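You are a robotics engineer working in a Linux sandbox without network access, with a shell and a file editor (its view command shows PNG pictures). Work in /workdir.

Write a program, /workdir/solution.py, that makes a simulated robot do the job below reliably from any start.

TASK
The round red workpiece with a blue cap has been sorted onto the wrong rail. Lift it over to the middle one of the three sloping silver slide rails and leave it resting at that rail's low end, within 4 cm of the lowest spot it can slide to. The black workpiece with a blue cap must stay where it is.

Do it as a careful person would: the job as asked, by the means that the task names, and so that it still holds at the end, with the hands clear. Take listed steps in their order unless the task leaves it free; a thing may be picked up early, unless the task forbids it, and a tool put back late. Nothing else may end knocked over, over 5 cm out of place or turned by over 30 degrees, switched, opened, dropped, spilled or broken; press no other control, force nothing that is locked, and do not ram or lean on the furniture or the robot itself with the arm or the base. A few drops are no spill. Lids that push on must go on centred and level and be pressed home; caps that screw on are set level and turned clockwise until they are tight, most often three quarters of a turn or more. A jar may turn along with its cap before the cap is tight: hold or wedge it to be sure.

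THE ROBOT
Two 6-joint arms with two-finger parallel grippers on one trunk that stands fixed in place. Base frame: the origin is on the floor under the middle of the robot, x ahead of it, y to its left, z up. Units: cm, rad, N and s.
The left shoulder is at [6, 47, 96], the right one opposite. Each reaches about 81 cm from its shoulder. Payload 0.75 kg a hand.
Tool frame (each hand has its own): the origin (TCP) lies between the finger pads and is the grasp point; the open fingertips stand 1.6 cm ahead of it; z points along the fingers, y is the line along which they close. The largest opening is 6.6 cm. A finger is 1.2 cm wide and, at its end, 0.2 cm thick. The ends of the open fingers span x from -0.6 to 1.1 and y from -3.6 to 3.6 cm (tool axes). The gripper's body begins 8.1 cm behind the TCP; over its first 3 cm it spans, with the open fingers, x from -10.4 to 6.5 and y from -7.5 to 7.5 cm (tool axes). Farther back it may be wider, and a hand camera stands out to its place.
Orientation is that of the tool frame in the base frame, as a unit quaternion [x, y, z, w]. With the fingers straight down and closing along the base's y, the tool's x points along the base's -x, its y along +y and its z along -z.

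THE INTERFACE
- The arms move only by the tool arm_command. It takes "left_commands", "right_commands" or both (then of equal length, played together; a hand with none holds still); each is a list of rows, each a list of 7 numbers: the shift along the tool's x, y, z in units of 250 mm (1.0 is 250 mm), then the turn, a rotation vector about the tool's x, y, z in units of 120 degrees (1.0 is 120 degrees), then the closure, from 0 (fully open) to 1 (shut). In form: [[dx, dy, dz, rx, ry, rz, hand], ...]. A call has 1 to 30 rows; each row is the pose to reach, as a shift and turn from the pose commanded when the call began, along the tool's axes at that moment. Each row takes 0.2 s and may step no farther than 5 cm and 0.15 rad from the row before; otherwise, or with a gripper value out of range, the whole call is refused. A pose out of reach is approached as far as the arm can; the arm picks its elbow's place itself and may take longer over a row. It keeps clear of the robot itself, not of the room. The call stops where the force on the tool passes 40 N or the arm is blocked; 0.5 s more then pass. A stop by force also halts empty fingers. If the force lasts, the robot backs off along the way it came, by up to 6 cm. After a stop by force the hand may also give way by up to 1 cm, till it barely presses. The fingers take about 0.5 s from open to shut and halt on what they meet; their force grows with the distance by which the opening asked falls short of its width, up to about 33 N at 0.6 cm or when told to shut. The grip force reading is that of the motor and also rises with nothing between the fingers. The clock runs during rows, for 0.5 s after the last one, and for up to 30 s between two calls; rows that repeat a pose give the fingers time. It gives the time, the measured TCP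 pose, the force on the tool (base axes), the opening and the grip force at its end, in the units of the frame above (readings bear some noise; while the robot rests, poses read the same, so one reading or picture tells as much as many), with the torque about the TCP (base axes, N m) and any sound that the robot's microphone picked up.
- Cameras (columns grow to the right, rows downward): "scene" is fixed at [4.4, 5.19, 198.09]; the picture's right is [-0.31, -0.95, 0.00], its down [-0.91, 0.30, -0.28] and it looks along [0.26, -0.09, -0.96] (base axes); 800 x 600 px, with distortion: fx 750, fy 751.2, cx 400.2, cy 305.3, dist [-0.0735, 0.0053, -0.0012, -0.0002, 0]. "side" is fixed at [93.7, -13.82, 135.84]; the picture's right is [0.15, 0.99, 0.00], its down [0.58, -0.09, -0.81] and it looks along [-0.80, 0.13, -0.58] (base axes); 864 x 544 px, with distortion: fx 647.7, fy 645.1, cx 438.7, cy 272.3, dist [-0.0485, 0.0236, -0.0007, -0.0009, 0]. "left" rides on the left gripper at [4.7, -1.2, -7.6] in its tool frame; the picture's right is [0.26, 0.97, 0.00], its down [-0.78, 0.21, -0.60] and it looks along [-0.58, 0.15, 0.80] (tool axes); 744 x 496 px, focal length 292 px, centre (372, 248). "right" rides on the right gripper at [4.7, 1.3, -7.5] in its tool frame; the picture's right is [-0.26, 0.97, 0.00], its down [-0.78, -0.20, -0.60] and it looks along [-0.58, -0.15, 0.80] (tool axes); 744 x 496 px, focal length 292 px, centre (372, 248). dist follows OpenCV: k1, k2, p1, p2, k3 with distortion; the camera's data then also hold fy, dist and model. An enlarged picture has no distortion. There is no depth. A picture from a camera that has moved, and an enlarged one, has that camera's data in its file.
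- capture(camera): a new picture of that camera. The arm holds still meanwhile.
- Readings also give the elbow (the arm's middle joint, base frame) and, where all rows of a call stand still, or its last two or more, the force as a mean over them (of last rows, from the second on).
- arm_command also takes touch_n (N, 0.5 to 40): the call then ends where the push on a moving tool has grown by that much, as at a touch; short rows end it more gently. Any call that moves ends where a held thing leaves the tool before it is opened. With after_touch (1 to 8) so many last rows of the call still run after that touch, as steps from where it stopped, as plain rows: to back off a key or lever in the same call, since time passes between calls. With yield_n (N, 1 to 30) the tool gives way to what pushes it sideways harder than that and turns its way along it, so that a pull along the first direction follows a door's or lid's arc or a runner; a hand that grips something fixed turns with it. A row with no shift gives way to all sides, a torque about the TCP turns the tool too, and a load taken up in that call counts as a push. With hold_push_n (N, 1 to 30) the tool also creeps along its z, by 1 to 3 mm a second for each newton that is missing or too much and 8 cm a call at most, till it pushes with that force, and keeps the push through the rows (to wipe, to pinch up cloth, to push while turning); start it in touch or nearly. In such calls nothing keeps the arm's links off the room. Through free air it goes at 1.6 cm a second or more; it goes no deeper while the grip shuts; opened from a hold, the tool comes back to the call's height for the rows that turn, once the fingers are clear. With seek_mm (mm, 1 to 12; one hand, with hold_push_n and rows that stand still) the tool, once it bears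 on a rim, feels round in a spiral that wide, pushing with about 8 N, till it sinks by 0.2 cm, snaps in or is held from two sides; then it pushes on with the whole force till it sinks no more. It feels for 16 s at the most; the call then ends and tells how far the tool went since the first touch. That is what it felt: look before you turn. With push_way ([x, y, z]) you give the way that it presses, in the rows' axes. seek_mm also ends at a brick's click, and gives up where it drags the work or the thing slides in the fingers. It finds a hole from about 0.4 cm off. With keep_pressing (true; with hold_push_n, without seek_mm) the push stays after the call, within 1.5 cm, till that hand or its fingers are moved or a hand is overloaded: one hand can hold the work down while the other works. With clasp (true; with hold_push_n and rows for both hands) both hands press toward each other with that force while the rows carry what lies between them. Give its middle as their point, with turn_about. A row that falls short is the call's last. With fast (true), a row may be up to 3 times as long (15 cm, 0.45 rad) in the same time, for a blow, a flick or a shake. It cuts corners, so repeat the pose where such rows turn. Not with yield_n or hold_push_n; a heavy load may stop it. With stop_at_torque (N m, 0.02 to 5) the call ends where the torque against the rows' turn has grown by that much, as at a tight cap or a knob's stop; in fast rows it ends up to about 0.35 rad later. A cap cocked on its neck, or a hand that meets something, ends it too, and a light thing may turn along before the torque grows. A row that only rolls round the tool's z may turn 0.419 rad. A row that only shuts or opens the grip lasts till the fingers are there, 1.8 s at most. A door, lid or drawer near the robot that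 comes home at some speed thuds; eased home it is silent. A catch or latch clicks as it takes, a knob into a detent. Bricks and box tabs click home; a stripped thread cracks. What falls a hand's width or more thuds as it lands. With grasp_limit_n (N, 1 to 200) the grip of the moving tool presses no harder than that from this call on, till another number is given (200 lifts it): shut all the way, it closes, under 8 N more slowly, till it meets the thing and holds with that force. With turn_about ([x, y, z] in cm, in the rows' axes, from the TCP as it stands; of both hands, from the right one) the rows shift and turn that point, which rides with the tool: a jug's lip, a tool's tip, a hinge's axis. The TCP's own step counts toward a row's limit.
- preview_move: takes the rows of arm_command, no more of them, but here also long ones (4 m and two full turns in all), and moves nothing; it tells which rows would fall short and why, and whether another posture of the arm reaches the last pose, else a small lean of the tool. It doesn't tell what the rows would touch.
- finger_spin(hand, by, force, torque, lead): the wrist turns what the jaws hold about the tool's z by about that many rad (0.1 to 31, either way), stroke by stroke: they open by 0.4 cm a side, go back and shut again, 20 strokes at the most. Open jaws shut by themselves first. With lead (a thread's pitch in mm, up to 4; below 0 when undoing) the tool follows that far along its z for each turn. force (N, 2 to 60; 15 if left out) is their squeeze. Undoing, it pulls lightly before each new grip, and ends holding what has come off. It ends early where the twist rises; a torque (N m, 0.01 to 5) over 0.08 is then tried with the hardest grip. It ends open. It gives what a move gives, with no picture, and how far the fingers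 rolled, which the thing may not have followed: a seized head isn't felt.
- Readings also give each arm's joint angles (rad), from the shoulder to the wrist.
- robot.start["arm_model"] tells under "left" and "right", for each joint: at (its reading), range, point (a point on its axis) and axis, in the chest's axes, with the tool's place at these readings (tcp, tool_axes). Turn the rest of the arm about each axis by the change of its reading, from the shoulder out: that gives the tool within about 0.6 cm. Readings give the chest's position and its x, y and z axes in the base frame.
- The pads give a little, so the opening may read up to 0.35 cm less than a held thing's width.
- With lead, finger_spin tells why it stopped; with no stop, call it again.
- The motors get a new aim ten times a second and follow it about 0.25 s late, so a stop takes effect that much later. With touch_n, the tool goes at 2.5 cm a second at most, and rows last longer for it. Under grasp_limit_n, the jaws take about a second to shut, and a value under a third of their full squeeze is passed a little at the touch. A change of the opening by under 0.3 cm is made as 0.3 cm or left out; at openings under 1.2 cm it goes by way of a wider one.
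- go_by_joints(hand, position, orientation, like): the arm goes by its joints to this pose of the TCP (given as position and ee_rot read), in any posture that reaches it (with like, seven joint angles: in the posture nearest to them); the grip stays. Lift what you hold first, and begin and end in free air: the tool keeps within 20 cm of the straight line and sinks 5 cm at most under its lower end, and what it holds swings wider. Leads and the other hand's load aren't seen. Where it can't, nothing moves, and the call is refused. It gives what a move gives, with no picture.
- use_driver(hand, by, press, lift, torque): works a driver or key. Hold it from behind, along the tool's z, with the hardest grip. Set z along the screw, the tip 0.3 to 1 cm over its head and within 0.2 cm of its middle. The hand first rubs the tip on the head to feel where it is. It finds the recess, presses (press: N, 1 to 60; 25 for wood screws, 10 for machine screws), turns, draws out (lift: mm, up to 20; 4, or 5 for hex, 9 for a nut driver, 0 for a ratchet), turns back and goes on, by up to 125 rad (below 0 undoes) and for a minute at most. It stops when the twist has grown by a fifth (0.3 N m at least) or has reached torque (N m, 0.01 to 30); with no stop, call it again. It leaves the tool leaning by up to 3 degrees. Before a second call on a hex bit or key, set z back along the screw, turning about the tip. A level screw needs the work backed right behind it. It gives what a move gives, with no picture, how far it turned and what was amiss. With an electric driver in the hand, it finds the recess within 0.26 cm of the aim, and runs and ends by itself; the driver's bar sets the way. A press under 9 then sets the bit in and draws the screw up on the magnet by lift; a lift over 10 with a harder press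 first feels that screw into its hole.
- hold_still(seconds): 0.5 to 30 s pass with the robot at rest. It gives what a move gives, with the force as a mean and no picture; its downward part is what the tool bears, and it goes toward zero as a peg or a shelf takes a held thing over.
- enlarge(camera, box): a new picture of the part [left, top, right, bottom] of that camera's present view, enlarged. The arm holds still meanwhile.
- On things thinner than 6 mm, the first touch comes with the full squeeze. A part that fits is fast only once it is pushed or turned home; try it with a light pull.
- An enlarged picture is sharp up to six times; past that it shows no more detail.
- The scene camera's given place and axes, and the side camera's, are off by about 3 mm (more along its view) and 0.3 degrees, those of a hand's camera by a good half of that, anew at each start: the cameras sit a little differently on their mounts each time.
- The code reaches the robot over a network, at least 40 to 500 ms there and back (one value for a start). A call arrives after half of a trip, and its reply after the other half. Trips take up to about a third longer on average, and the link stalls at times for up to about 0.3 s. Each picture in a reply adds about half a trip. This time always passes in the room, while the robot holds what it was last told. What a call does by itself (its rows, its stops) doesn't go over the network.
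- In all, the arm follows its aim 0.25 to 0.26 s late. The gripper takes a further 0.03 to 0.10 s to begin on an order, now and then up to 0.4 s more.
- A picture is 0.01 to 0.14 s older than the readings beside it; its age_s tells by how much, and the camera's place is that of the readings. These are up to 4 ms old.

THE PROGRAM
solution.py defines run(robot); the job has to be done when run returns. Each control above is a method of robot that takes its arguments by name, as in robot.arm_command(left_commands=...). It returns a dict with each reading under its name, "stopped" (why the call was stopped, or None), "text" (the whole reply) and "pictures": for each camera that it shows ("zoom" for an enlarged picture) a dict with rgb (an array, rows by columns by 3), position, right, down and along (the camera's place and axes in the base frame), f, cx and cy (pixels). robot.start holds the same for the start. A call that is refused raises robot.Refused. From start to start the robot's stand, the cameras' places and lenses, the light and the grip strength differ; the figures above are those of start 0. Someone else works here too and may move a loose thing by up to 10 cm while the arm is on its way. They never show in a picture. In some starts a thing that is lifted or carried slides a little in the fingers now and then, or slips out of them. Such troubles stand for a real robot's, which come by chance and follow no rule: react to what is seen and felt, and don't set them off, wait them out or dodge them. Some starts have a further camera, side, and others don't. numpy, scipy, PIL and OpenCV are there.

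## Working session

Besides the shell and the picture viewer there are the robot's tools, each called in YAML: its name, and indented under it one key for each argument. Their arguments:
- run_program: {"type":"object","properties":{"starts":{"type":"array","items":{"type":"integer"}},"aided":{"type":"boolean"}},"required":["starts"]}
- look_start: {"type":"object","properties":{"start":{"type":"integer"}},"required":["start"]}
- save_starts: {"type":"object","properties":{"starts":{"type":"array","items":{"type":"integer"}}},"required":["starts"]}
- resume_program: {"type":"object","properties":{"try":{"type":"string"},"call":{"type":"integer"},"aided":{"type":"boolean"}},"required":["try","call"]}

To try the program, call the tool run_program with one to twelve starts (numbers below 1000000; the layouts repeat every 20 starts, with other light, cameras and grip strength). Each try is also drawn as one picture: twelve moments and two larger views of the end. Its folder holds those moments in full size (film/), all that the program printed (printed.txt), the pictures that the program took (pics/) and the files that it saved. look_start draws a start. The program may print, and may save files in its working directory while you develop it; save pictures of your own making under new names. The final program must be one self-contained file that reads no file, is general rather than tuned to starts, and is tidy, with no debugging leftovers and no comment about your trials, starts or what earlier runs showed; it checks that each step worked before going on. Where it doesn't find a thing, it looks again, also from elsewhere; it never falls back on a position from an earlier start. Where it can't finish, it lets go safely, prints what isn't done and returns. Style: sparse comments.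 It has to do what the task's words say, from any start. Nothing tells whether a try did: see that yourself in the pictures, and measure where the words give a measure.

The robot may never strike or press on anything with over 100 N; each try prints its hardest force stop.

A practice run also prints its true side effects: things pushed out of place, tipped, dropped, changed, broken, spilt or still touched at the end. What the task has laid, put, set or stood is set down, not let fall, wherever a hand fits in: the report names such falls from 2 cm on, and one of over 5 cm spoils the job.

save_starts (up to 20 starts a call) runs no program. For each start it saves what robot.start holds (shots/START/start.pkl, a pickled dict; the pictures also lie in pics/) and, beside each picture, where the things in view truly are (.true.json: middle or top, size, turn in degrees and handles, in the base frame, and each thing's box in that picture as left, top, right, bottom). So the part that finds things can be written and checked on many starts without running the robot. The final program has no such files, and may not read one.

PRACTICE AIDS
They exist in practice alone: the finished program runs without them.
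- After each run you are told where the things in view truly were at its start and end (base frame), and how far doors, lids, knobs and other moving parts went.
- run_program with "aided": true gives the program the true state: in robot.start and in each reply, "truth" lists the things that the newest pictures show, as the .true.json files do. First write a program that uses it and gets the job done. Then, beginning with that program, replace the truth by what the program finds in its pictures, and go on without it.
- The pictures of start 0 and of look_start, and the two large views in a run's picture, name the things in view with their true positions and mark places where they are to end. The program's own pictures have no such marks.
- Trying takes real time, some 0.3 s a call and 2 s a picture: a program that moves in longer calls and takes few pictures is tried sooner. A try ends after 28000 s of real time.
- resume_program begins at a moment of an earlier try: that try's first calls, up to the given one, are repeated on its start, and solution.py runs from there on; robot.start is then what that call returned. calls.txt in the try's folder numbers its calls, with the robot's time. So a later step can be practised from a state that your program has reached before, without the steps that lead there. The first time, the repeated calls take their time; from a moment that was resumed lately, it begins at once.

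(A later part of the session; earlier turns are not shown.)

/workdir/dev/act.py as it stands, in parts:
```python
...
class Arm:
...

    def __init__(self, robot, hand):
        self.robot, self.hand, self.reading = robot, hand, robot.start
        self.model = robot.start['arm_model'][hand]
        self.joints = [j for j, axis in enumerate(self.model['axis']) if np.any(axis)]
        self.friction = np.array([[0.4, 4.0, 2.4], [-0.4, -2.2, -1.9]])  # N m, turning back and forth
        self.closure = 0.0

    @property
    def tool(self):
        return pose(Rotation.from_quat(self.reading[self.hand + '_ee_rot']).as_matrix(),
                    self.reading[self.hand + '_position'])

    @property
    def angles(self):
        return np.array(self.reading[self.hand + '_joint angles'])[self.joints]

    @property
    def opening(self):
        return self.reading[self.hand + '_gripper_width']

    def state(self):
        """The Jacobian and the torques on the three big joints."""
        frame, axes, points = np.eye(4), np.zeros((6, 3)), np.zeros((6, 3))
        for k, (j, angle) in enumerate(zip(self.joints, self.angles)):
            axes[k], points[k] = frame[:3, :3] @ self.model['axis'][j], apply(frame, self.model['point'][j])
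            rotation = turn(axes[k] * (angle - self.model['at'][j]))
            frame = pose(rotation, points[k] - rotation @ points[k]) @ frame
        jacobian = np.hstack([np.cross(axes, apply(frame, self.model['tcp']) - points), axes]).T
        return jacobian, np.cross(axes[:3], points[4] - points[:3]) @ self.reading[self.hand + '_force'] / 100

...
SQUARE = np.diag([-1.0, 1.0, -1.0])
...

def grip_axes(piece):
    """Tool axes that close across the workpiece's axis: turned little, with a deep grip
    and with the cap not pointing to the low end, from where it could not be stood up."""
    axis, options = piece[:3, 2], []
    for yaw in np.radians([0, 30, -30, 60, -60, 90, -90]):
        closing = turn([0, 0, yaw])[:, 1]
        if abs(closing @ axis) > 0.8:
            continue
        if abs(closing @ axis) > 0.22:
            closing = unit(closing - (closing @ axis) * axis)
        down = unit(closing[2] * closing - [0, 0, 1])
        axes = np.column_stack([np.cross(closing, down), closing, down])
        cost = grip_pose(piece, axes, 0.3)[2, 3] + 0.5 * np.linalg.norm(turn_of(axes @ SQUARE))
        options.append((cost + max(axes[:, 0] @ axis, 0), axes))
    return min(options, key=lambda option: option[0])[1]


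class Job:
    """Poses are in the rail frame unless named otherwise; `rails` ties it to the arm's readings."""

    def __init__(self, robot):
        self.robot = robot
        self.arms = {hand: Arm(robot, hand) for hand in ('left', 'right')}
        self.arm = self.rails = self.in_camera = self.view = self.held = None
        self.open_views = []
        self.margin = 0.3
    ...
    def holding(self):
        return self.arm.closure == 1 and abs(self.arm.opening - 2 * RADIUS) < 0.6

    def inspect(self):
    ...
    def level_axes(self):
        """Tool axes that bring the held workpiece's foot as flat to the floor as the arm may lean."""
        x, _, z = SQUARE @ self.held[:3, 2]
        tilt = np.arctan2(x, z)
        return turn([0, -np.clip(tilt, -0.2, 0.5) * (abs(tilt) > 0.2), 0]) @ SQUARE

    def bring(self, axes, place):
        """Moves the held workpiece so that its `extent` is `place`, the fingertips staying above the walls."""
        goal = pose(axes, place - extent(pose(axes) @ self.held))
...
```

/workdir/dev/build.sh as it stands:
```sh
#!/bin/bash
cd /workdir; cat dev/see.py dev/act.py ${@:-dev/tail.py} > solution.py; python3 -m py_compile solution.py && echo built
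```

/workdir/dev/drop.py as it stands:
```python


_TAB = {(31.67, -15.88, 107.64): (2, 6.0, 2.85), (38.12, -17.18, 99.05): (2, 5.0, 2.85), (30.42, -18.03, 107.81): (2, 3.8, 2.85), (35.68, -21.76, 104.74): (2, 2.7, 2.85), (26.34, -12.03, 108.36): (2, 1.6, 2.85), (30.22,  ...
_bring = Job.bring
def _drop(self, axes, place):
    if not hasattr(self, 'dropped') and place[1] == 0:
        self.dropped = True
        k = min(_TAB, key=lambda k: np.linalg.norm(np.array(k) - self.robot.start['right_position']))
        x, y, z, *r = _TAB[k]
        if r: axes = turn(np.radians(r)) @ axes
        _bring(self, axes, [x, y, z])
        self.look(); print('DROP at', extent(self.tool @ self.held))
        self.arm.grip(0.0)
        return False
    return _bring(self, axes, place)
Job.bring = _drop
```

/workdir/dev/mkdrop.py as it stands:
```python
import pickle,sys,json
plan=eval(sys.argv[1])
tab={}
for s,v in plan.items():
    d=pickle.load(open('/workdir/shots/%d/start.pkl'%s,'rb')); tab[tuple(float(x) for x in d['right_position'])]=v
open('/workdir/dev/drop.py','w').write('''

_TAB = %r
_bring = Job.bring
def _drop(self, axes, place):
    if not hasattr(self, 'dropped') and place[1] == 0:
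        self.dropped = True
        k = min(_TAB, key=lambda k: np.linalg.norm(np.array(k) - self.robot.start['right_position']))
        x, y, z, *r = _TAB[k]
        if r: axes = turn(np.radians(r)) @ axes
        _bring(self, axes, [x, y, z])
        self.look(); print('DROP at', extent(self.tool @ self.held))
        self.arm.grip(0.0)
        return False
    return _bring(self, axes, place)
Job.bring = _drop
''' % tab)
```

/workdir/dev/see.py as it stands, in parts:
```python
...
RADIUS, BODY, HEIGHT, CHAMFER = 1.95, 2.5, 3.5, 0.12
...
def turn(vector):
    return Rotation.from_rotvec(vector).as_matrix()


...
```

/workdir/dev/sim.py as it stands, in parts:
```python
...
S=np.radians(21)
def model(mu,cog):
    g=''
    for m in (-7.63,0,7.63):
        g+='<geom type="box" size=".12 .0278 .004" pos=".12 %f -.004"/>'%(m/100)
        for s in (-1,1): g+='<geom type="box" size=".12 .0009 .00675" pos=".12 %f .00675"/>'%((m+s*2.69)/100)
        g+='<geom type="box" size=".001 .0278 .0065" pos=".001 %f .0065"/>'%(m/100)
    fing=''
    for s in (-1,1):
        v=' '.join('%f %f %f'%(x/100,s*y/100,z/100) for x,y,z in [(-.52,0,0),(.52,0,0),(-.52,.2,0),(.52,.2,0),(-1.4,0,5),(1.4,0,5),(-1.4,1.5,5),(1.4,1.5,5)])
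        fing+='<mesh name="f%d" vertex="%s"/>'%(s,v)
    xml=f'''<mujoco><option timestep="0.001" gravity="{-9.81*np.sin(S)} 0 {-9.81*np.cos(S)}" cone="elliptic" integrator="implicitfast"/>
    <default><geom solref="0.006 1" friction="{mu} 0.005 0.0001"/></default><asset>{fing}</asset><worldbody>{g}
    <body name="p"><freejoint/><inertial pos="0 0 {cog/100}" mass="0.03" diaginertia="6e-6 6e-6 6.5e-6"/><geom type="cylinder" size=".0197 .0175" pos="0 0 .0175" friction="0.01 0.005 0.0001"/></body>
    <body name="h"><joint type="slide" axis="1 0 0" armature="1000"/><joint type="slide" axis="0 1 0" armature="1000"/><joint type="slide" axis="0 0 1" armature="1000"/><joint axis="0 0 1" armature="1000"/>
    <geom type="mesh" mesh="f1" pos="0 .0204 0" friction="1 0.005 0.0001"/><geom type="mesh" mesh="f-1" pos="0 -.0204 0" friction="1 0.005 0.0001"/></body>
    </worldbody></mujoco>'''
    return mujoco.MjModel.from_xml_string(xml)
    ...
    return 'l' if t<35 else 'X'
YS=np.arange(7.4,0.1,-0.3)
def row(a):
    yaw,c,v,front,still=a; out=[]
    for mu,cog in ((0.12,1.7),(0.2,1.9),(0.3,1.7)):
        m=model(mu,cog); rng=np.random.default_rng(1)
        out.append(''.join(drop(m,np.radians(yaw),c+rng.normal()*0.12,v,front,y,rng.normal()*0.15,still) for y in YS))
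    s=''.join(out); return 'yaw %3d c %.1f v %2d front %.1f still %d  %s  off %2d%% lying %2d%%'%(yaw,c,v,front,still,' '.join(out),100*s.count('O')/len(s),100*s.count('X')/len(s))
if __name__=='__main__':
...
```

```bash
cd /workdir; python3 - <<'E'
s=open('dev/sim.py').read()
s=s.replace("def model(mu,cog):","def model(mu,cog,pad=1,gap=0.14):")
s=s.replace('pos="0 .0204 0" friction="1 ','pos="0 {.0197+gap/200} 0" friction="{pad} ').replace('pos="0 -.0204 0" friction="1 ','pos="0 {-.0197-gap/200} 0" friction="{pad} ')
s=s.replace("for mu,cog in ((0.12,1.7),(0.2,1.9),(0.3,1.7)):\n        m=model(mu,cog)","for prm in ((0.15,1.7,1,0.14),(0.25,1.8,1,0.5),(0.15,1.8,0.3,0.14),(0.3,1.7,0.1,0.2)):\n        m=model(*prm)")
s=s.replace("YS=np.arange(7.4,0.1,-0.3)","YS=np.arange(7.4,0.1,-0.4)")
s=s.replace("'yaw %3d c %.1f v %2d front %.1f still %d  %s  off %2d%% lying %2d%%'","'%3d c%.1f v%2d f%d s%d %s O%2d X%2d'")
open('dev/sim.py','w').write(s)
E
time python3 dev/sim.py "([0,30,60,90],[0.7,1.5,2.5],[10,25],[2,6],[0])"
```

```text
  0 c0.7 v10 f2 s0 .OOOOOOOOOXX....... .OOOOOOOOOXXXXXX... .OOOOOOOOOXX...X... .OOOOOOOOOXXXXXX... O47 X22
  0 c0.7 v10 f6 s0 .OOOOOOOO.OO....... .OOOOOOOOOXXXXXO... ..OOOOOOOXOO....... .XOOOOOOXOXXXXXX... O47 X18
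  0 c0.7 v25 f2 s0 XOOOOOO.XX.XX...... .OOOOOXXXXXXXXX.... OOOOOOO..XXX....... lOOOOOOXXXXX.XX.... O31 X31
  0 c0.7 v25 f6 s0 OOOOO.............. .OOOOOXXXOXXXXO.... OOOOOOOX...X....... OOOOOOXXXXXX.XX.... O32 X22
  0 c1.5 v10 f2 s0 .OXOOOOOOOOXXXX.... .OOOOOOOOOXXXOOO... .wXOOOOOOOOXXXXX... .OXOOOOOOOXXXXOX... O50 X26
  0 c1.5 v10 f6 s0 .OXOOOOOOO.XXX..... .XXOOOOOOXXXXXXX... .OXOOOOOOO.XXXX.... .XXOOOOOOOXXXXXX... O38 X34
  0 c1.5 v25 f2 s0 .OOOOOO..XXXXX..... XOOOOOXXX.OOXX..... OOOOOOOX.XXOXXX.... OOOOOOXXXXXXXX..... O35 X32
  0 c1.5 v25 f6 s0 .OOOXO...X......... XOXOOOXXXXXXXO..... XOOOOOOXOOXOXXX.... OOOOXOXXXXXXXX..... O30 X34
  0 c2.5 v10 f2 s0 ..XXOOOOOOOX..X.... .XXXOOOOOOXX....... .XXXOOOOOOOX....... .XXXOOOOOOXXX...... O34 X25
  0 c2.5 v10 f6 s0 .XXXOOOOOOOXXXO.... .XXXOOOOOOXXXXX.... .XXXOOOOOOOXXXX.... .XXXOOOOOOXXXXX.... O35 X38
  0 c2.5 v25 f2 s0 XOOOOOOOX...X...... XXOOOOOOXlOOO...... XOOOOOOOXOOOX...... XXOOOOOOXXOOO...... O46 X17
  0 c2.5 v25 f6 s0 XXOOOO.OOOOO....... XXOOOOOOXXOOX...... XXOOOOXOOXOOO...... XXOOOOOXXXXXX...... O40 X25
 30 c0.7 v10 f2 s0 .OOOOXOOX..X.X.l... .XOlOXXXXXXXXXX.... .OOOOXOOOXXX...X... .OOOXXOXXXXX.XXX... O25 X39
 30 c0.7 v10 f6 s0 .OOOO..OO..X....... .XOXOXXXXXXXXXXX... .OOOOOOOOOOO...X... .OOOXXXXXXXX.XXX... O28 X34
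 30 c0.7 v25 f2 s0 XOX.OXX....XX...... OXXXXXXOOXXOXXl.... ..OOX.XX...X....... .XOllXXXXXXX.XX.... O11 X39
 30 c0.7 v25 f6 s0 X.l.O.......X...... OXXXXXXXXXXXX...... ..O.X.............. .XOllXXXXXXX.XX.... O 5 X32
 30 c1.5 v10 f2 s0 .OOOOOOO.....X..... .OOOOOOOXXXXOOOO... .OOOOOOO..XXXO..... .OOOOOOOXXXXXOO.... O46 X17
 30 c1.5 v10 f6 s0 .OOOOO..X.XX.O..... .OOOOOXXXXXXXXXX... .OOOOOOOOOOXXOO.... .OOOOOOOXXXXXOX.... O40 X27
 30 c1.5 v25 f2 s0 XOOOXX..X.X........ OXOOOXXXXXOOOO..... wOOO.OXXXOOOXl..... lOOOXXXXXXOOXO..... O31 X28
 30 c1.5 v25 f6 s0 .OOO.....OOO....... OXOOOXO.XXXXXX..... wOOO.....OOO....... .OOOXXXXXXOOXX..... O28 X21
 30 c2.5 v10 f2 s0 ..XOOOOOOO...OO.... .XXOOOOOOOXXXOOO... XXXOOOOOOOXOOO..... OXXOOOOOOOXOOOO.... O53 X17
 30 c2.5 v10 f6 s0 .XXOOOOO.X.OOXX.... .XXOOOOOOOXXXXXX... XXXOOOOOOOOXXOO.... XXXOOOOOXOXXOOX.... O42 X32
 30 c2.5 v25 f2 s0 OOOOOOOXOO.OX...... .OOOOOOXOOOOO...... XOOOOOOXOOOOX...... XOOOOOOXXOOOO...... O53 X11
 30 c2.5 v25 f6 s0 O.OOOOO.OOOO....... XOOOOOOOXXOOX...... XOOOOOX.OOOO....... XOOOOOXXXOOXX...... O46 X15
 60 c0.7 v10 f2 s0 XXOXOOlXXXl.Xll...l .XXXXXXXXXXXXXXl... .XXXXXXXXXXX.Xll... .XOOOOXXXXXXXXXX... O 9 X57
 60 c0.7 v10 f6 s0 XOXXXXlX.Xl.X.l...l .XXXXXXXXXXXXXXl... .XOXXOXXXXXX.X.l... .XOOOOXXXXXXXXXX... O 9 X56
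 60 c0.7 v25 f2 s0 l.ll..XlXX.ll...... .XXXXXXXXXXXXll.... .XXlXXllllXX.Xl.... .OOOOXXXXXXXXXX.... O 5 X42
 60 c0.7 v25 f6 s0 ..llllX.XX..l...... .XXXXXXXXXXXlll.... .X..O.....XO....... .OOOOXXXXXXOXXX.... O 9 X32
 60 c1.5 v10 f2 s0 .............l....l .XOOOOXXXXXXXXOO... .XXXOXXXXXXXXXX.... .XOOOOXXXOXXXXX.... O15 X40
 60 c1.5 v10 f6 s0 .............l....l .XOOOOXXXXXXXXXX... .XOOOXOOXOXXOX..... .OOOOOXXXXXXXXX.... O21 X34
 60 c1.5 v25 f2 s0 .......X........... XXXOOXXXXXXOXOO.... .XOOOXl.XXXOO...... XOOOXXXXXXXOXX..... O18 X34
 60 c1.5 v25 f6 s0 .......XX.......... OXXOOXXXXXXXXXX.... .OOOXO...OXOO...... XOOOXXXXXXOOOX..... O21 X31
 60 c2.5 v10 f2 s0 ..lXl......X.lX...l lXOOOOOXX.XXOOOO.l. lX.OOOOOOOXXOO..... OXXOOOOOOOXXOOO.... O38 X19
 60 c2.5 v10 f6 s0 ..XOX........lO...l XXXOOOOOXXXXXXOOOOl .XXOOOOOOOXXOO..... XXXXOOOOOOXXOXX.... O35 X30
 60 c2.5 v25 f2 s0 ...llX.XO.......... .OOOOXXXOOOOOXXl... XOOOOOO.OOOX....... OXOOOOOXXOOOO...... O38 X15
 60 c2.5 v25 f6 s0 ...OOO.XX.O........ OOOlOXXXXXOOXOOOOO. XOOOOOO.OOOX....... XXOOOXXXXOOXX...... O38 X23
 90 c0.7 v10 f2 s0 lXlOwlOwllwwXlwwwww .XXXOOOOllXXXXXllll ..XXOOOOOXXXXX..... .lXXXOOOOOXXXXll... O21 X31
 90 c0.7 v10 f6 s0 OXlOwlOOllwwXlwwwww .XXXOOOOwlXXXXXllll ..XXOOOOOXXXXXl.... .XXXXOOOOOXXXXll... O23 X32
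 90 c0.7 v25 f2 s0 lwwOlllllXlllllllwl .XXOOOwlXXXXXllllll .XOOOOlXXXXXX...... .XXXOOOOXXXXXl..... O15 X30
 90 c0.7 v25 f6 s0 XwwOllll.XllXllllwl .XXOOOwlXXXXXllllll .XXOOOlXXXXXX...... .XXXOOOOXXXXXl..... O14 X34
 90 c1.5 v10 f2 s0 wwllwwwllwwwllwwwww .OXXOOOOOlXXXXXl... .OXXOOOOO.XXXXX.... .XXXOOOOOOXXXXX.... O23 X28
 90 c1.5 v10 f6 s0 wwllwwwllwwwllwwwww .XXXOOOOOlXXXXXl... .XXXOOOOO.XXXXX.... .XXXXOOOOOXXXXX.... O19 X32
 90 c1.5 v25 f2 s0 lllllllllwwllllllw. OXOOOOlwXXXXX...... OXOOOOlXXXXX.l..... OXXOOOOXXXXXXX..... O19 X27
 90 c1.5 v25 f6 s0 lllllllllwwllllllw. XXXOOOwwXXXXX...... XXOOOO.XXXXX.l..... XXXOOOOXXXXOXX..... O15 X31
 90 c2.5 v10 f2 s0 wwllwwwllwwwllwwwww lXXXOOOOOXXXXOOllll .OXXOOOOOOXXXOX.... .OOXOOOOOOXXXOO.... O32 X22
 90 c2.5 v10 f6 s0 wwllwwwllwwwllwwwww .XXXOOOOOXXXXXO.X.. .XXOOOOOO.OXXO..... .XXXOOOOO.XXXOX.... O26 X26
 90 c2.5 v25 f2 s0 lllllllllwwllllllw. XXOOOXO.OXOOOllllll OXOOOOOXXXOX....... OXOOOOOX.OOOX...... O31 X15
 90 c2.5 v25 f6 s0 lllllllllwwllllllw. OXOOOXOXXXOOOOOX.l. OXOOOOOOOOO........ XXXOOOXXXXOXX...... O31 X21
real	0m41.862s
user	1m22.774s
sys	0m0.102s
```

```bash
cd /workdir; python3 - <<'E'
a=open('dev/act.py').read()
i=a.index('def grip_axes'); j=a.index('class Job')
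a=a[:i]+'''def grip_axes(piece):
    """Tool axes that close square to the workpiece's axis; as far as the wrist turns, the cap leans to the tool's -x."""
    x, y, _ = piece[:3, 2]
    yaw = np.arctan2(y, x) * (abs(y) > 0.22)
    return turn([0, 0, yaw if abs(yaw) < 1.9 else yaw + np.pi]) @ SQUARE


'''+a[j:]
a=a.replace('''        """Tool axes that bring the held workpiece's foot as flat to the floor as the arm may lean."""
        x, _, z = SQUARE @ self.held[:3, 2]
        tilt = np.arctan2(x, z)
''','''        """Tool axes that bring the held workpiece's foot as flat to the floor as the arm may lean.
        One that leans far toward the robot is laid across the rail, from where a new grip stands it up."""
        x, _, z = SQUARE @ self.held[:3, 2]
        tilt = np.arctan2(x, z)
        if tilt < -0.6:
            return turn([0, 0, np.pi / 2]) @ SQUARE
''')
a=a.replace('''        return self.arm.closure == 1 and abs(self.arm.opening - 2 * RADIUS) < 0.6
''','''        return self.arm.squeeze > 5 and abs(self.arm.opening - 2 * RADIUS) < 0.6
''')
a=a.replace('''    def state(self):''','''    @property
    def squeeze(self):
        return self.reading[self.hand + '_finger_force']

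    def state(self):''')
open('dev/act.py','w').write(a)
E
python3 dev/mkdrop.py "{0:(2,6.0,2.85),5:(2,1.4,2.85),1:(3,6.0,2.85),4:(4,1.6,2.85),2:(1,6.4,1.8),7:(5,6.0,2.85)}"; dev/build.sh dev/drop.py dev/tail.py
```

```text
built
```

run_program:
  starts: [0,5,1,4,2]
  aided: true

```text
start 0: the program ran to its end; ended at 104 s after 81 calls; force stops 0; side effects: none; picture: runs/012_start0/film.png
truly, at the start (base frame, cm): capped workpiece middle [37.8, -0.6, 81.3], turned -90.0 degrees; second slide rail top [47.3, -8.2, 83.6], turned -90.0 degrees; sorter air pressure knob middle [34.9, -25.3, 95.1], turned to 1440.0 degrees (shut 0.0, open 2400.0); cap middle [37.2, -0.6, 82.8], turned -90.0 degrees; workpiece middle [57.7, 11.0, 94.7], turned 25.0 degrees; workpiece middle [57.7, 11.0, 92.2], turned 2.0 degrees; workpiece middle [57.7, 11.0, 89.7], turned -21.0 degrees; sorter air valve middle [39.3, -25.3, 83.6], turned to 90.0 degrees (shut 0.0, open 90.0); workpiece middle [57.7, 11.0, 87.2], turned -44.0 degrees; cap feeder air pressure knob middle [35.0, -40.5, 93.6], turned to 1440.0 degrees (shut 0.0, open 2400.0); cap middle [40.0, 29.0, 81.3], turned -90.0 degrees; workpiece middle [57.7, 11.0, 82.2], turned -90.0 degrees; capped workpiece middle [40.0, 29.0, 79.7], turned -90.0 degrees; first belt pusher middle [65.9, -0.6, 90.4], slid to 0.0 (shut 0.0, open 6.2); second belt pusher middle [65.9, -8.2, 90.4], slid to 0.0 (shut 0.0, open 6.2); cap feeder air valve middle [39.4, -40.5, 82.1], turned to 90.0 degrees (shut 0.0, open 90.0)
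truly, at the end (base frame, cm): capped workpiece middle [37.7, -8.1, 81.3], turned 171.0 degrees; second slide rail top [47.3, -8.2, 83.6], turned -90.0 degrees; cap middle [37.2, -8.1, 82.8], turned 171.0 degrees; sorter air pressure knob middle [34.9, -25.3, 95.1], turned to 1440.0 degrees (shut 0.0, open 2400.0); sorter air valve middle [39.3, -25.3, 83.6], turned to 90.0 degrees (shut 0.0, open 90.0); cap middle [40.0, 29.0, 81.3], turned -90.0 degrees; capped workpiece middle [40.0, 29.0, 79.7], turned -90.0 degrees; workpiece middle [57.7, 11.0, 94.7], turned 25.0 degrees; workpiece middle [57.7, 11.0, 92.2], turned 2.0 degrees; workpiece middle [57.7, 11.0, 89.7], turned -21.0 degrees; workpiece middle [57.7, 11.0, 87.2], turned -44.0 degrees; cap feeder air pressure knob middle [35.0, -40.5, 93.6], turned to 1440.0 degrees (shut 0.0, open 2400.0); workpiece middle [57.7, 11.0, 82.2], turned -90.0 degrees; first belt pusher middle [65.9, -0.6, 90.4], slid to 0.0 (shut 0.0, open 6.2); second belt pusher middle [65.9, -8.2, 90.4], slid to 0.0 (shut 0.0, open 6.2); cap feeder air valve middle [39.4, -40.5, 82.1], turned to 90.0 degrees (shut 0.0, open 90.0)
truly, parts that move: sorter air pressure knob turns from 0 (shut) to 2400 (open) degrees: 1440 at the start, 1440 to 1440 on the way, 1440 at the end; sorter air valve turns from 0 (shut) to 90 (open) degrees: 90 at the start, 90 to 90 on the way, 90 at the end; cap feeder air pressure knob turns from 0 (shut) to 2400 (open) degrees: 1440 at the start, 1440 to 1440 on the way, 1440 at the end; first belt pusher slides from 0 (shut) to 62 (open) mm: 0 at the start, 0 to 0 on the way, 0 at the end; second belt pusher slides from 0 (shut) to 62 (open) mm: 0 at the start, 0 to 0 on the way, 0 at the end; cap feeder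 air valve turns from 0 (shut) to 90 (open) degrees: 90 at the start, 90 to 90 on the way, 90 at the end; third belt pusher slides from 0 (shut) to 62 (open) mm: 0 at the start, 0 to 0 on the way, 0 at the end; workpiece magazine pusher slides from 0 (shut) to 80 (open) mm: 0 at the start, 0 to 0 on the way, 0 at the end
The red workpiece rests at the low end of the middle rail. {'LOST': 1, 'grip ': 3, 'pick ': 12, 'carry ': 16}

start 5: the program ran to its end; ended at 106 s after 91 calls; force stops 0; side effects: none; picture: runs/012_start5/film.png
truly, at the start (base frame, cm): capped workpiece middle [42.8, -0.6, 81.3], turned -90.0 degrees; second slide rail top [52.4, -8.2, 83.6], turned -90.0 degrees; cap middle [42.2, -0.6, 82.8], turned -90.0 degrees; sorter air pressure knob middle [39.9, -25.3, 95.1], turned to 1440.0 degrees (shut 0.0, open 2400.0); workpiece middle [62.7, 11.0, 94.7], turned 25.0 degrees; workpiece middle [62.7, 11.0, 92.2], turned 2.0 degrees; workpiece middle [62.7, 11.0, 89.7], turned -21.0 degrees; workpiece middle [62.7, 11.0, 87.2], turned -44.0 degrees; cap middle [45.0, 29.0, 81.3], turned -90.0 degrees; sorter air valve middle [44.3, -25.3, 83.6], turned to 90.0 degrees (shut 0.0, open 90.0); capped workpiece middle [45.0, 29.0, 79.7], turned -90.0 degrees; cap feeder air pressure knob middle [40.0, -40.5, 93.6], turned to 1440.0 degrees (shut 0.0, open 2400.0); first belt pusher middle [70.9, -0.6, 90.4], slid to 0.0 (shut 0.0, open 6.2); second belt pusher middle [70.9, -8.2, 90.4], slid to 0.0 (shut 0.0, open 6.2); cap feeder air valve middle [44.4, -40.5, 82.1], turned to 90.0 degrees (shut 0.0, open 90.0); third belt pusher middle [70.9, -15.9, 90.4], slid to 0.0 (shut 0.0, open 6.2)
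truly, at the end (base frame, cm): capped workpiece middle [42.8, -8.2, 81.3], turned 48.0 degrees; second slide rail top [52.4, -8.2, 83.6], turned -90.0 degrees; cap middle [42.2, -8.2, 82.8], turned 48.0 degrees; sorter air pressure knob middle [39.9, -25.3, 95.1], turned to 1440.0 degrees (shut 0.0, open 2400.0); sorter air valve middle [44.3, -25.3, 83.6], turned to 90.0 degrees (shut 0.0, open 90.0); cap middle [45.0, 29.0, 81.3], turned -90.0 degrees; workpiece middle [62.7, 11.0, 94.7], turned 25.0 degrees; workpiece middle [62.7, 11.0, 92.2], turned 2.0 degrees; capped workpiece middle [45.0, 29.0, 79.7], turned -90.0 degrees; workpiece middle [62.7, 11.0, 89.7], turned -21.0 degrees; workpiece middle [62.7, 11.0, 87.2], turned -44.0 degrees; cap feeder air pressure knob middle [40.0, -40.5, 93.6], turned to 1440.0 degrees (shut 0.0, open 2400.0); first belt pusher middle [70.9, -0.6, 90.4], slid to 0.0 (shut 0.0, open 6.2); second belt pusher middle [70.9, -8.2, 90.4], slid to 0.0 (shut 0.0, open 6.2); cap feeder air valve middle [44.4, -40.5, 82.1], turned to 90.0 degrees (shut 0.0, open 90.0); third belt pusher middle [70.9, -15.9, 90.4], slid to 0.0 (shut 0.0, open 6.2)
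truly, parts that move: sorter air pressure knob turns from 0 (shut) to 2400 (open) degrees: 1440 at the start, 1440 to 1440 on the way, 1440 at the end; sorter air valve turns from 0 (shut) to 90 (open) degrees: 90 at the start, 90 to 90 on the way, 90 at the end; cap feeder air pressure knob turns from 0 (shut) to 2400 (open) degrees: 1440 at the start, 1440 to 1440 on the way, 1440 at the end; first belt pusher slides from 0 (shut) to 62 (open) mm: 0 at the start, 0 to 0 on the way, 0 at the end; second belt pusher slides from 0 (shut) to 62 (open) mm: 0 at the start, 0 to 0 on the way, 0 at the end; cap feeder air valve turns from 0 (shut) to 90 (open) degrees: 90 at the start, 90 to 90 on the way, 90 at the end; third belt pusher slides from 0 (shut) to 62 (open) mm: 0 at the start, 0 to 0 on the way, 0 at the end; workpiece magazine pusher slides from 0 (shut) to 80 (open) mm: 0 at the start, 0 to 0 on the way, 0 at the end
The red workpiece rests at the low end of the middle rail. {'LOST': 1, 'grip ': 3, 'pick ': 18, 'carry ': 15}

start 1: the program ran to its end; ended at 93 s after 80 calls; force stops 0; side effects: none; picture: runs/012_start1/film.png
truly, at the start (base frame, cm): capped workpiece middle [47.8, -0.6, 81.3], turned -90.0 degrees; second slide rail top [57.3, -8.2, 83.6], turned -90.0 degrees; sorter air pressure knob middle [44.9, -25.3, 95.1], turned to 1440.0 degrees (shut 0.0, open 2400.0); sorter air valve middle [49.3, -25.3, 83.6], turned to 90.0 degrees (shut 0.0, open 90.0); cap feeder air pressure knob middle [45.0, -40.5, 93.6], turned to 1440.0 degrees (shut 0.0, open 2400.0); cap middle [47.2, -0.6, 82.8], turned -90.0 degrees; cap feeder air valve middle [49.4, -40.5, 82.1], turned to 90.0 degrees (shut 0.0, open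 90.0); cap middle [50.0, 29.0, 81.3], turned -90.0 degrees; third belt pusher middle [75.9, -15.9, 90.4], slid to 0.0 (shut 0.0, open 6.2); capped workpiece middle [50.0, 29.0, 79.7], turned -90.0 degrees; workpiece magazine pusher middle [60.5, 11.0, 82.2], slid to 0.0 (shut 0.0, open 8.0); second belt pusher middle [75.9, -8.2, 90.4], slid to 0.0 (shut 0.0, open 6.2); workpiece middle [67.7, 11.0, 94.7], turned 25.0 degrees; cap middle [62.8, -48.5, 88.1], turned -5.0 degrees; workpiece middle [67.7, 11.0, 92.2], turned 2.0 degrees; cap middle [62.8, -48.5, 86.8], turned -22.0 degrees
truly, at the end (base frame, cm): capped workpiece middle [47.7, -8.2, 81.3], turned 126.0 degrees; second slide rail top [57.3, -8.2, 83.6], turned -90.0 degrees; cap middle [47.2, -8.2, 82.8], turned 126.0 degrees; sorter air pressure knob middle [44.9, -25.3, 95.1], turned to 1440.0 degrees (shut 0.0, open 2400.0); sorter air valve middle [49.3, -25.3, 83.6], turned to 90.0 degrees (shut 0.0, open 90.0); workpiece middle [67.7, 11.0, 94.7], turned 25.0 degrees; workpiece middle [67.7, 11.0, 92.2], turned 2.0 degrees; workpiece middle [67.7, 11.0, 89.7], turned -21.0 degrees; workpiece middle [67.7, 11.0, 87.2], turned -44.0 degrees; cap middle [50.0, 29.0, 81.3], turned -90.0 degrees; cap feeder air pressure knob middle [45.0, -40.5, 93.6], turned to 1440.0 degrees (shut 0.0, open 2400.0); capped workpiece middle [50.0, 29.0, 79.7], turned -90.0 degrees; first belt pusher middle [75.9, -0.6, 90.4], slid to 0.0 (shut 0.0, open 6.2); second belt pusher middle [75.9, -8.2, 90.4], slid to 0.0 (shut 0.0, open 6.2); cap feeder air valve middle [49.4, -40.5, 82.1], turned to 90.0 degrees (shut 0.0, open 90.0); third belt pusher middle [75.9, -15.9, 90.4], slid to 0.0 (shut 0.0, open 6.2)
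truly, parts that move: sorter air pressure knob turns from 0 (shut) to 2400 (open) degrees: 1440 at the start, 1440 to 1440 on the way, 1440 at the end; sorter air valve turns from 0 (shut) to 90 (open) degrees: 90 at the start, 90 to 90 on the way, 90 at the end; cap feeder air pressure knob turns from 0 (shut) to 2400 (open) degrees: 1440 at the start, 1440 to 1440 on the way, 1440 at the end; cap feeder air valve turns from 0 (shut) to 90 (open) degrees: 90 at the start, 90 to 90 on the way, 90 at the end; third belt pusher slides from 0 (shut) to 62 (open) mm: 0 at the start, 0 to 0 on the way, 0 at the end; workpiece magazine pusher slides from 0 (shut) to 80 (open) mm: 0 at the start, 0 to 0 on the way, 0 at the end; second belt pusher slides from 0 (shut) to 62 (open) mm: 0 at the start, 0 to 0 on the way, 0 at the end; first belt pusher slides from 0 (shut) to 62 (open) mm: 0 at the start, 0 to 0 on the way, 0 at the end
The red workpiece rests at the low end of the middle rail. {'LOST': 1, 'REJECTED': 1, 'grip ': 3, 'pick ': 12, 'carry ': 15}

start 4: the program ran to its end; ended at 126 s after 112 calls; force stops 0; side effects: none; picture: runs/012_start4/film.png
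truly, at the start (base frame, cm): capped workpiece middle [47.8, -0.6, 81.3], turned -90.0 degrees; second slide rail top [57.3, -8.2, 83.6], turned -90.0 degrees; sorter air pressure knob middle [44.9, -25.3, 95.1], turned to 1440.0 degrees (shut 0.0, open 2400.0); cap middle [47.2, -0.6, 82.8], turned -90.0 degrees; cap feeder air pressure knob middle [45.0, -40.5, 93.6], turned to 1440.0 degrees (shut 0.0, open 2400.0); sorter air valve middle [49.3, -25.3, 83.6], turned to 90.0 degrees (shut 0.0, open 90.0); cap middle [50.0, 29.0, 81.3], turned -90.0 degrees; cap feeder air valve middle [49.4, -40.5, 82.1], turned to 90.0 degrees (shut 0.0, open 90.0); capped workpiece middle [50.0, 29.0, 79.7], turned -90.0 degrees; workpiece middle [67.7, 11.0, 94.7], turned 25.0 degrees; workpiece middle [67.7, 11.0, 92.2], turned 2.0 degrees; workpiece middle [67.7, 11.0, 89.7], turned -21.0 degrees; workpiece middle [67.7, 11.0, 87.2], turned -44.0 degrees; workpiece middle [67.7, 11.0, 82.2], turned -90.0 degrees; cap magazine pusher middle [62.8, -41.3, 81.6], slid to 0.0 (shut 0.0, open 8.0); cap middle [62.8, -48.5, 88.1], turned -5.0 degrees
truly, at the end (base frame, cm): capped workpiece middle [47.8, -8.3, 81.3], turned 48.0 degrees; second slide rail top [57.3, -8.2, 83.6], turned -90.0 degrees; cap middle [47.2, -8.3, 82.8], turned 48.0 degrees; sorter air pressure knob middle [44.9, -25.3, 95.1], turned to 1440.0 degrees (shut 0.0, open 2400.0); sorter air valve middle [49.3, -25.3, 83.6], turned to 90.0 degrees (shut 0.0, open 90.0); workpiece middle [67.7, 11.0, 94.7], turned 25.0 degrees; workpiece middle [67.7, 11.0, 92.2], turned 2.0 degrees; workpiece middle [67.7, 11.0, 89.7], turned -21.0 degrees; cap feeder air pressure knob middle [45.0, -40.5, 93.6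], turned to 1440.0 degrees (shut 0.0, open 2400.0); workpiece middle [67.7, 11.0, 87.2], turned -44.0 degrees; cap middle [50.0, 29.0, 81.3], turned -90.0 degrees; workpiece middle [67.7, 11.0, 82.2], turned -90.0 degrees; capped workpiece middle [50.0, 29.0, 79.7], turned -90.0 degrees; second belt pusher middle [75.9, -8.2, 90.4], slid to 0.0 (shut 0.0, open 6.2); first belt pusher middle [75.9, -0.6, 90.4], slid to 0.0 (shut 0.0, open 6.2); cap feeder air valve middle [49.4, -40.5, 82.1], turned to 90.0 degrees (shut 0.0, open 90.0)
truly, parts that move: sorter air pressure knob turns from 0 (shut) to 2400 (open) degrees: 1440 at the start, 1440 to 1440 on the way, 1440 at the end; cap feeder air pressure knob turns from 0 (shut) to 2400 (open) degrees: 1440 at the start, 1440 to 1440 on the way, 1440 at the end; sorter air valve turns from 0 (shut) to 90 (open) degrees: 90 at the start, 90 to 90 on the way, 90 at the end; cap feeder air valve turns from 0 (shut) to 90 (open) degrees: 90 at the start, 90 to 90 on the way, 90 at the end; cap magazine pusher slides from 0 (shut) to 80 (open) mm: 0 at the start, 0 to 0 on the way, 0 at the end; third belt pusher slides from 0 (shut) to 62 (open) mm: 0 at the start, 0 to 0 on the way, 0 at the end; second belt pusher slides from 0 (shut) to 62 (open) mm: 0 at the start, 0 to 0 on the way, 0 at the end; first belt pusher slides from 0 (shut) to 62 (open) mm: 0 at the start, 0 to 0 on the way, 0 at the end
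The red workpiece rests at the low end of the middle rail. {'LOST': 1, 'grip ': 4, 'pick ': 22, 'carry ': 19}

start 2: the program ran to its end; ended at 63 s after 51 calls; force stops 0; side effects: none; picture: runs/012_start2/film.png
truly, at the start (base frame, cm): capped workpiece middle [42.8, -0.6, 81.3], turned -90.0 degrees; second slide rail top [52.3, -8.2, 83.6], turned -90.0 degrees; sorter air pressure knob middle [39.9, -25.3, 95.1], turned to 1440.0 degrees (shut 0.0, open 2400.0); cap middle [42.2, -0.6, 82.8], turned -90.0 degrees; cap middle [45.0, 29.0, 81.3], turned -90.0 degrees; workpiece magazine pusher middle [55.5, 11.0, 82.2], slid to 0.0 (shut 0.0, open 8.0); capped workpiece middle [45.0, 29.0, 79.7], turned -90.0 degrees; cap feeder air pressure knob middle [40.0, -40.5, 93.6], turned to 1440.0 degrees (shut 0.0, open 2400.0); sorter air valve middle [44.3, -25.3, 83.6], turned to 90.0 degrees (shut 0.0, open 90.0); workpiece middle [62.7, 11.0, 94.7], turned 25.0 degrees; workpiece middle [62.7, 11.0, 92.2], turned 2.0 degrees; workpiece middle [62.7, 11.0, 89.7], turned -21.0 degrees; workpiece middle [62.7, 11.0, 87.2], turned -44.0 degrees; cap feeder air valve middle [44.4, -40.5, 82.1], turned to 90.0 degrees (shut 0.0, open 90.0); first belt pusher middle [70.9, -0.6, 90.4], slid to 0.0 (shut 0.0, open 6.2); second belt pusher middle [70.9, -8.2, 90.4], slid to 0.0 (shut 0.0, open 6.2)
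truly, at the end (base frame, cm): capped workpiece middle [42.7, -8.3, 81.3], turned 174.0 degrees; second slide rail top [52.3, -8.2, 83.6], turned -90.0 degrees; cap middle [42.2, -8.3, 82.8], turned 174.0 degrees; sorter air pressure knob middle [39.9, -25.3, 95.1], turned to 1440.0 degrees (shut 0.0, open 2400.0); sorter air valve middle [44.3, -25.3, 83.6], turned to 90.0 degrees (shut 0.0, open 90.0); workpiece magazine pusher middle [55.5, 11.0, 82.2], slid to 0.0 (shut 0.0, open 8.0); cap middle [45.0, 29.0, 81.3], turned -90.0 degrees; workpiece middle [62.7, 11.0, 94.7], turned 25.0 degrees; workpiece middle [62.7, 11.0, 92.2], turned 2.0 degrees; workpiece middle [62.7, 11.0, 89.7], turned -21.0 degrees; capped workpiece middle [45.0, 29.0, 79.7], turned -90.0 degrees; workpiece middle [62.7, 11.0, 87.2], turned -44.0 degrees; cap feeder air pressure knob middle [40.0, -40.5, 93.6], turned to 1440.0 degrees (shut 0.0, open 2400.0); first belt pusher middle [70.9, -0.6, 90.4], slid to 0.0 (shut 0.0, open 6.2); second belt pusher middle [70.9, -8.2, 90.4], slid to 0.0 (shut 0.0, open 6.2); cap feeder air valve middle [44.4, -40.5, 82.1], turned to 90.0 degrees (shut 0.0, open 90.0)
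truly, parts that move: sorter air pressure knob turns from 0 (shut) to 2400 (open) degrees: 1440 at the start, 1440 to 1440 on the way, 1440 at the end; workpiece magazine pusher slides from 0 (shut) to 80 (open) mm: 0 at the start, 0 to 0 on the way, 0 at the end; cap feeder air pressure knob turns from 0 (shut) to 2400 (open) degrees: 1440 at the start, 1440 to 1440 on the way, 1440 at the end; sorter air valve turns from 0 (shut) to 90 (open) degrees: 90 at the start, 90 to 90 on the way, 90 at the end; cap feeder air valve turns from 0 (shut) to 90 (open) degrees: 90 at the start, 90 to 90 on the way, 90 at the end; first belt pusher slides from 0 (shut) to 62 (open) mm: 0 at the start, 0 to 0 on the way, 0 at the end; second belt pusher slides from 0 (shut) to 62 (open) mm: 0 at the start, 0 to 0 on the way, 0 at the end; third belt pusher slides from 0 (shut) to 62 (open) mm: 0 at the start, 0 to 0 on the way, 0 at the end
The red workpiece rests at the low end of the middle rail. {'LOST': 1, 'grip ': 2, 'pick ': 8, 'carry ': 7}
```

```bash
cd /workdir; for s in 0 4; do sed -n '/DROP/,$p' runs/012_start$s/out.txt | grep -E "look|^pick|^grip|carry|REJ" | sed -E 's/  look wide (.) share (....) ends ([0-9]+) change (\[[^]]*\]) \[[^]]*\] tool (\[[^]]*\]) (\[[^]]*\])/L\1 \2 \3 \4 \6/' | tr -s ' ' | awk '/^L/{printf "%s ", $0; next}{print}' | cut -c1-170; echo; done
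```

```text
L0 0.89 29 [0.28 0.38 0.09] [-0.25 0.48 -0.03] L0 0.84 7 [ 0.72 -0.35 0.1 ] [ 1.01 -0.66 -46.89] pick 7.0 [0.05 0.46 6.51]
L0 0.85 7 [-0.22 0.14 -0.04] [ -0.54 0.19 -48.22] pick 2.48 [-0.22 0.12 2.48]
L0 0.87 7 [-0.02 0.09 0.06] [ -0.12 0.11 -47.63] pick 0.67 [-0.04 -0.07 0.56]
L0 0.85 9 [-0.15 -0.02 -0.07] [ -0.39 0.02 -47.32] pick 0.0 [-0.05 -0.28 -0.12]
grip 3.88 32.8
L0 0.91 0 [0.6 0.05 0.05] [ -0.35 0.06 -47.76] carry low 0.03 y 8.09 front -1.97 room 0.63 False
L0 0.90 18 [-1.07 -0.27 -0.12] [ 0.16 0.3 -47.06] carry low 2.84 y 8.48 front 1.02 room 3.47 False
L0 0.82 12 [-0.23 -0.14 0.21] [ 0.81 2.45 88.95] carry low 3.04 y 0.04 front 2.25 room 3.55 True
L0 0.76 9 [-0.1 0.1 -0.1] [-0.29 0.83 90.4 ] carry low 1.91 y -0.19 front 1.76 room 2.52 True
L0 0.78 8 [-0. -0.09 0.32] [ 0.03 -0.27 89.99] carry low 0.16 y 0.16 front 1.23 room 0.76 True
L0 0.79 15 [-0.04 0.57 -0.2 ] [-3.53 1.44 1.31] L0 0.73 27 [ 0.03 -0.38 -0.27] [ -0.99 0.85 -91.92] pick 7.0 [0.05 0.88 7.28]
L0 0.75 27 [-0.2 0.23 -0.14] [ 0.03 1.1 -91.79] pick 2.83 [-0.33 0.17 2.87]
L0 0.65 21 [0.06 0.1 0.09] [ 0.83 -2.12 -89.81] L1 0.67 21 [0.06 0.1 0.14] [ 1.16 -2.76 -89.78] pick 0.84 [0.07 0.05 0.81]
L0 0.69 23 [-0.02 -0.06 -0.12] [ -0.45 0.9 -91.11] L1 0.69 23 [-0.02 -0.06 -0.12] [ -0.44 0.89 -91.11] pick 0.0 [0.06 0.2 0.08]
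grip 3.88 33.0
L0 0.83 24 [-0.02 0.02 0.03] [ -0.33 0.9 -91.21] carry low -0.20 y -0.28 front 0.34 room 0.29 False
L0 0.69 30 [ 0.1 -0.24 -0.04] [ 0.63 0.2 -90.96] L1 0.69 30 [ 0.1 -0.24 -0.04] [ 0.62 0.2 -90.96] carry low 2.89 y 0.36 front 1.84 room 3.46 False
L0 0.63 3 [1.47 0.28 0.16] [ -1.48 -25.09 1.07] L1 0.72 5 [0.43 0.29 0.15] [ -1.49 -25.15 1.11] carry low 1.27 y -0.45 front 1.14 room 2.07 False
L0 0.71 0 [ 0.6 -0.12 -0.07] [ -0.92 -25.25 1.66] L1 0.70 0 [ 0.14 -0.11 -0.03] [ -0.94 -25.56 1.76] carry low 2.97 y -0.12 front 1.36 room 3.79 True
L0 0.61 2 [1.05 0.15 0.1 ] [ -0.71 -28.43 0.04] L1 0.70 0 [-0. 0.15 0.11] [ -0.75 -28.56 0.06] carry low 1.35 y -0.43 front 1.53 room 2.21 False
L0 0.67 0 [-0. -0.09 -0.06] [ -0.05 -28.51 0.33] L1 0.70 0 [ 0.08 -0.08 -0.04] [ 0. -28.66 0.44] carry low 2.85 y -0.07 front 1.87 room 3.73 True
L0 0.74 0 [-0. 0.04 0.05] [ -0.61 -28.74 -0.24] carry low 1.72 y -0.19 front 1.72 room 2.59 True
L0 0.78 0 [-0.45 0.11 -0.02] [ -0.24 -28.29 -0.36] carry low 0.46 y -0.06 front 1.73 room 1.35 True
L0 0.76 0 [0. 0.07 0.02] [ -0.17 -28.79 0.23] carry low -0.05 y -0.17 front 1.08 room 0.81 True
L0 0.89 48 [-0.06 -0.29 0.1 ] [ 0.93 -1.04 -1.35] 

L0 0.83 36 [-0.84 -0.67 -0.39] [-0.37 -0.61 0.05] L0 0.83 33 [0.85 0.35 0.46] [ 0.69 1.17 58.4 ] pick 7.0 [0.8 0.47 6.48]
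L0 0.77 13 [ 0.05 -0.1 -0.07] [ 0.16 0.6 58.6 ] pick 2.47 [-0.16 0.13 2.45]
L0 0.79 6 [-0.07 -0.14 0.14] [ 0.22 -0.2 57.79] pick 0.65 [-0.09 -0.15 0.63]
L0 0.81 7 [-0.04 -0.07 -0.03] [-0.09 0.18 58.13] pick 0.0 [ 0.09 0.07 -0.09]
grip 3.89 33.2
L0 0.83 3 [ 0.49 -0.01 -0. ] [-0.19 -0.04 58.26] carry low -0.17 y 0.29 front -1.08 room 0.62 False
L0 0.72 18 [-0.28 0.4 -0.03] [-0.74 0.75 58.39] L1 0.78 18 [-0.28 0.34 0.14] [ 0.49 0.29 58.31] carry low 2.37 y -0.09 front 1.07 room 3.12 False
L0 0.84 11 [0.19 0.07 0.17] [ 1.65 0.1 89.61] carry low 2.80 y -0.26 front 2.00 room 3.49 True
L0 0.76 10 [-0.16 -0.05 -0.28] [-1.08 1.31 90.25] carry low 1.78 y 0.06 front 1.44 room 2.54 True
L0 0.77 8 [ 0.07 -0.08 -0.01] [-0.1 0.07 90.11] carry low 0.42 y 0.14 front 1.13 room 1.20 True
L0 0.80 14 [ 0.77 -0.09 0.03] [ 0.25 0.05 90.06] carry low -0.18 y -0.02 front 0.41 room 0.59 True
L0 0.68 15 [-1.01 0.12 -0.48] [-0.74 -2. -0.63] L1 0.81 41 [-1.9 0.13 -0.45] [-1.11 -1.99 -0.55] L0 0.82 31 [1.03 0.27 0.56] [ -0.88 0.38 -91.55] pick 7.0 [-0.36 -0.85 6.
L0 0.77 25 [ 0.07 -0.19 -0.1 ] [ -0.86 -0.92 -91. ] pick 2.53 [ 0.31 -0.11 2.69]
L0 0.67 24 [ 0.12 -0.06 0.03] [ 0.17 -0.54 -90.63] L1 0.67 24 [ 0.12 -0.06 0.03] [ 0.17 -0.54 -90.63] pick 0.76 [0.08 0.15 0.74]
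L0 0.69 26 [0.17 0.1 0.19] [ -0.96 1.16 -91.01] L1 0.69 22 [ 0.11 -0.07 -0.05] [ -1.04 2.03 -91.09] pick 0.0 [ 0. -0.07 -0.3 ]
L0 0.71 24 [-0.18 -0.06 -0.15] [ 1.36 -1.12 -91.18] L1 0.70 22 [-0.08 0.14 0.21] [ 0.72 -2.28 -90.91] pick 1.5 [-0. -0.07 1.7 ]
L0 0.69 24 [0.15 0.1 0.2 ] [ -1.3 0.03 -90.5 ] L1 0.70 24 [ 0.08 -0.1 -0.07] [ -1.52 1.34 -90.62] pick 0.31 [ 0.01 -0.23 -0.18]
L0 0.69 22 [-0.04 0.12 0.07] [ 0.74 -0.92 -91.4 ] L1 0.69 22 [-0.06 0.1 -0.09] [ 1.15 2.09 -92.09] pick 1.5 [-0.19 0.16 1.54]
L0 0.72 24 [ 0.05 -0.16 -0.1 ] [ -1.57 1.08 -90.98] pick 0.24 [-0.06 -0.29 -0.07]
grip 3.89 33.2
L0 0.73 22 [-0.01 0.05 0.02] [ -1.51 1.26 -91.14] carry low -0.22 y -0.32 front 0.10 room 0.10 False
L0 0.78 29 [-0.01 0.32 0. ] [ -0.91 0.72 -91.49] carry low 2.61 y -0.93 front 1.58 room 2.98 False
L0 0.66 0 [-0.02 -0.26 -0.31] [ -3.95 -27.24 0.74] L1 0.71 0 [-0.77 -0.32 -0.45] [ -0.07 -27.14 -0.28] carry low 1.35 y -0.16 front 1.68 room 2.19 True
L0 0.79 0 [-0. -0.06 -0.07] [ 0.4 -29.66 -0.08] carry low 1.07 y 0.30 front 1.70 room 1.91 True
L0 0.81 6 [-0. -0.12 0.04] [ -0.13 -28.58 0.41] carry low 0.11 y -0.00 front 1.02 room 0.96 True
L0 0.79 41 [-0.55 0.02 -0.03] [-0.31 -0.61 -0.67] L0 0.68 40 [ 0.93 0.03 -0.11] [-0.28 0.97 -0.15] L1 0.76 40 [0.81 0.31 0.44] [-0.33 0.56 -0.16] pick 7.0 [ 0.84 -0.26 6.
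L0 0.76 40 [ 0.05 -0.02 -0.02] [ 0.81 -0.13 -0.06] pick 2.51 [-0.45 0.18 3.32]
L0 0.73 40 [ 0.09 -0.17 -0.04] [ 0.2 -0.11 0.3 ] pick 1.04 [-0.15 0.23 1.16]
L0 0.76 40 [ 0.03 -0.05 0.02] [-0.24 0.23 0.19] pick 0.07 [-0.03 0.07 0.03]
grip 3.89 33.0
L0 0.74 41 [-0. 0.04 -0.01] [ 0. -0.05 -0.21] carry low -0.10 y 0.12 front -2.08 room 0.88 False
L0 0.79 51 [-0.13 0.15 0.18] [ 0.76 -0.69 -0.57] carry low 3.09 y 0.14 front -1.68 room 4.01 False
L0 0.66 11 [-0.54 -0.12 -0.29] [ -1.06 -29.98 -0.2 ] L1 0.75 14 [-0.4 -0.08 -0.45] [ -1.35 -29.51 -0.05] carry low 4.17 y 0.36 front 2.48 room 4.35 True
L0 0.82 26 [ 0.1 -0.26 -0.02] [ 0.01 -29.15 0.16] carry low 1.93 y 0.30 front 1.83 room 2.20 True
L0 0.82 35 [ 0.04 -0.14 0.06] [ 0.1 -28.84 0.05] carry low 0.33 y 0.18 front 1.19 room 0.61 True
L0 0.77 36 [-0.01 -0.05 -0.01] [ 0.14 -28.91 0.12] carry low -0.01 y 0.02 front 1.15 room 0.26 True
L0 0.79 49 [-0.48 0.3 -0.04] [ 2.73 -0.33 -0.61] 
```

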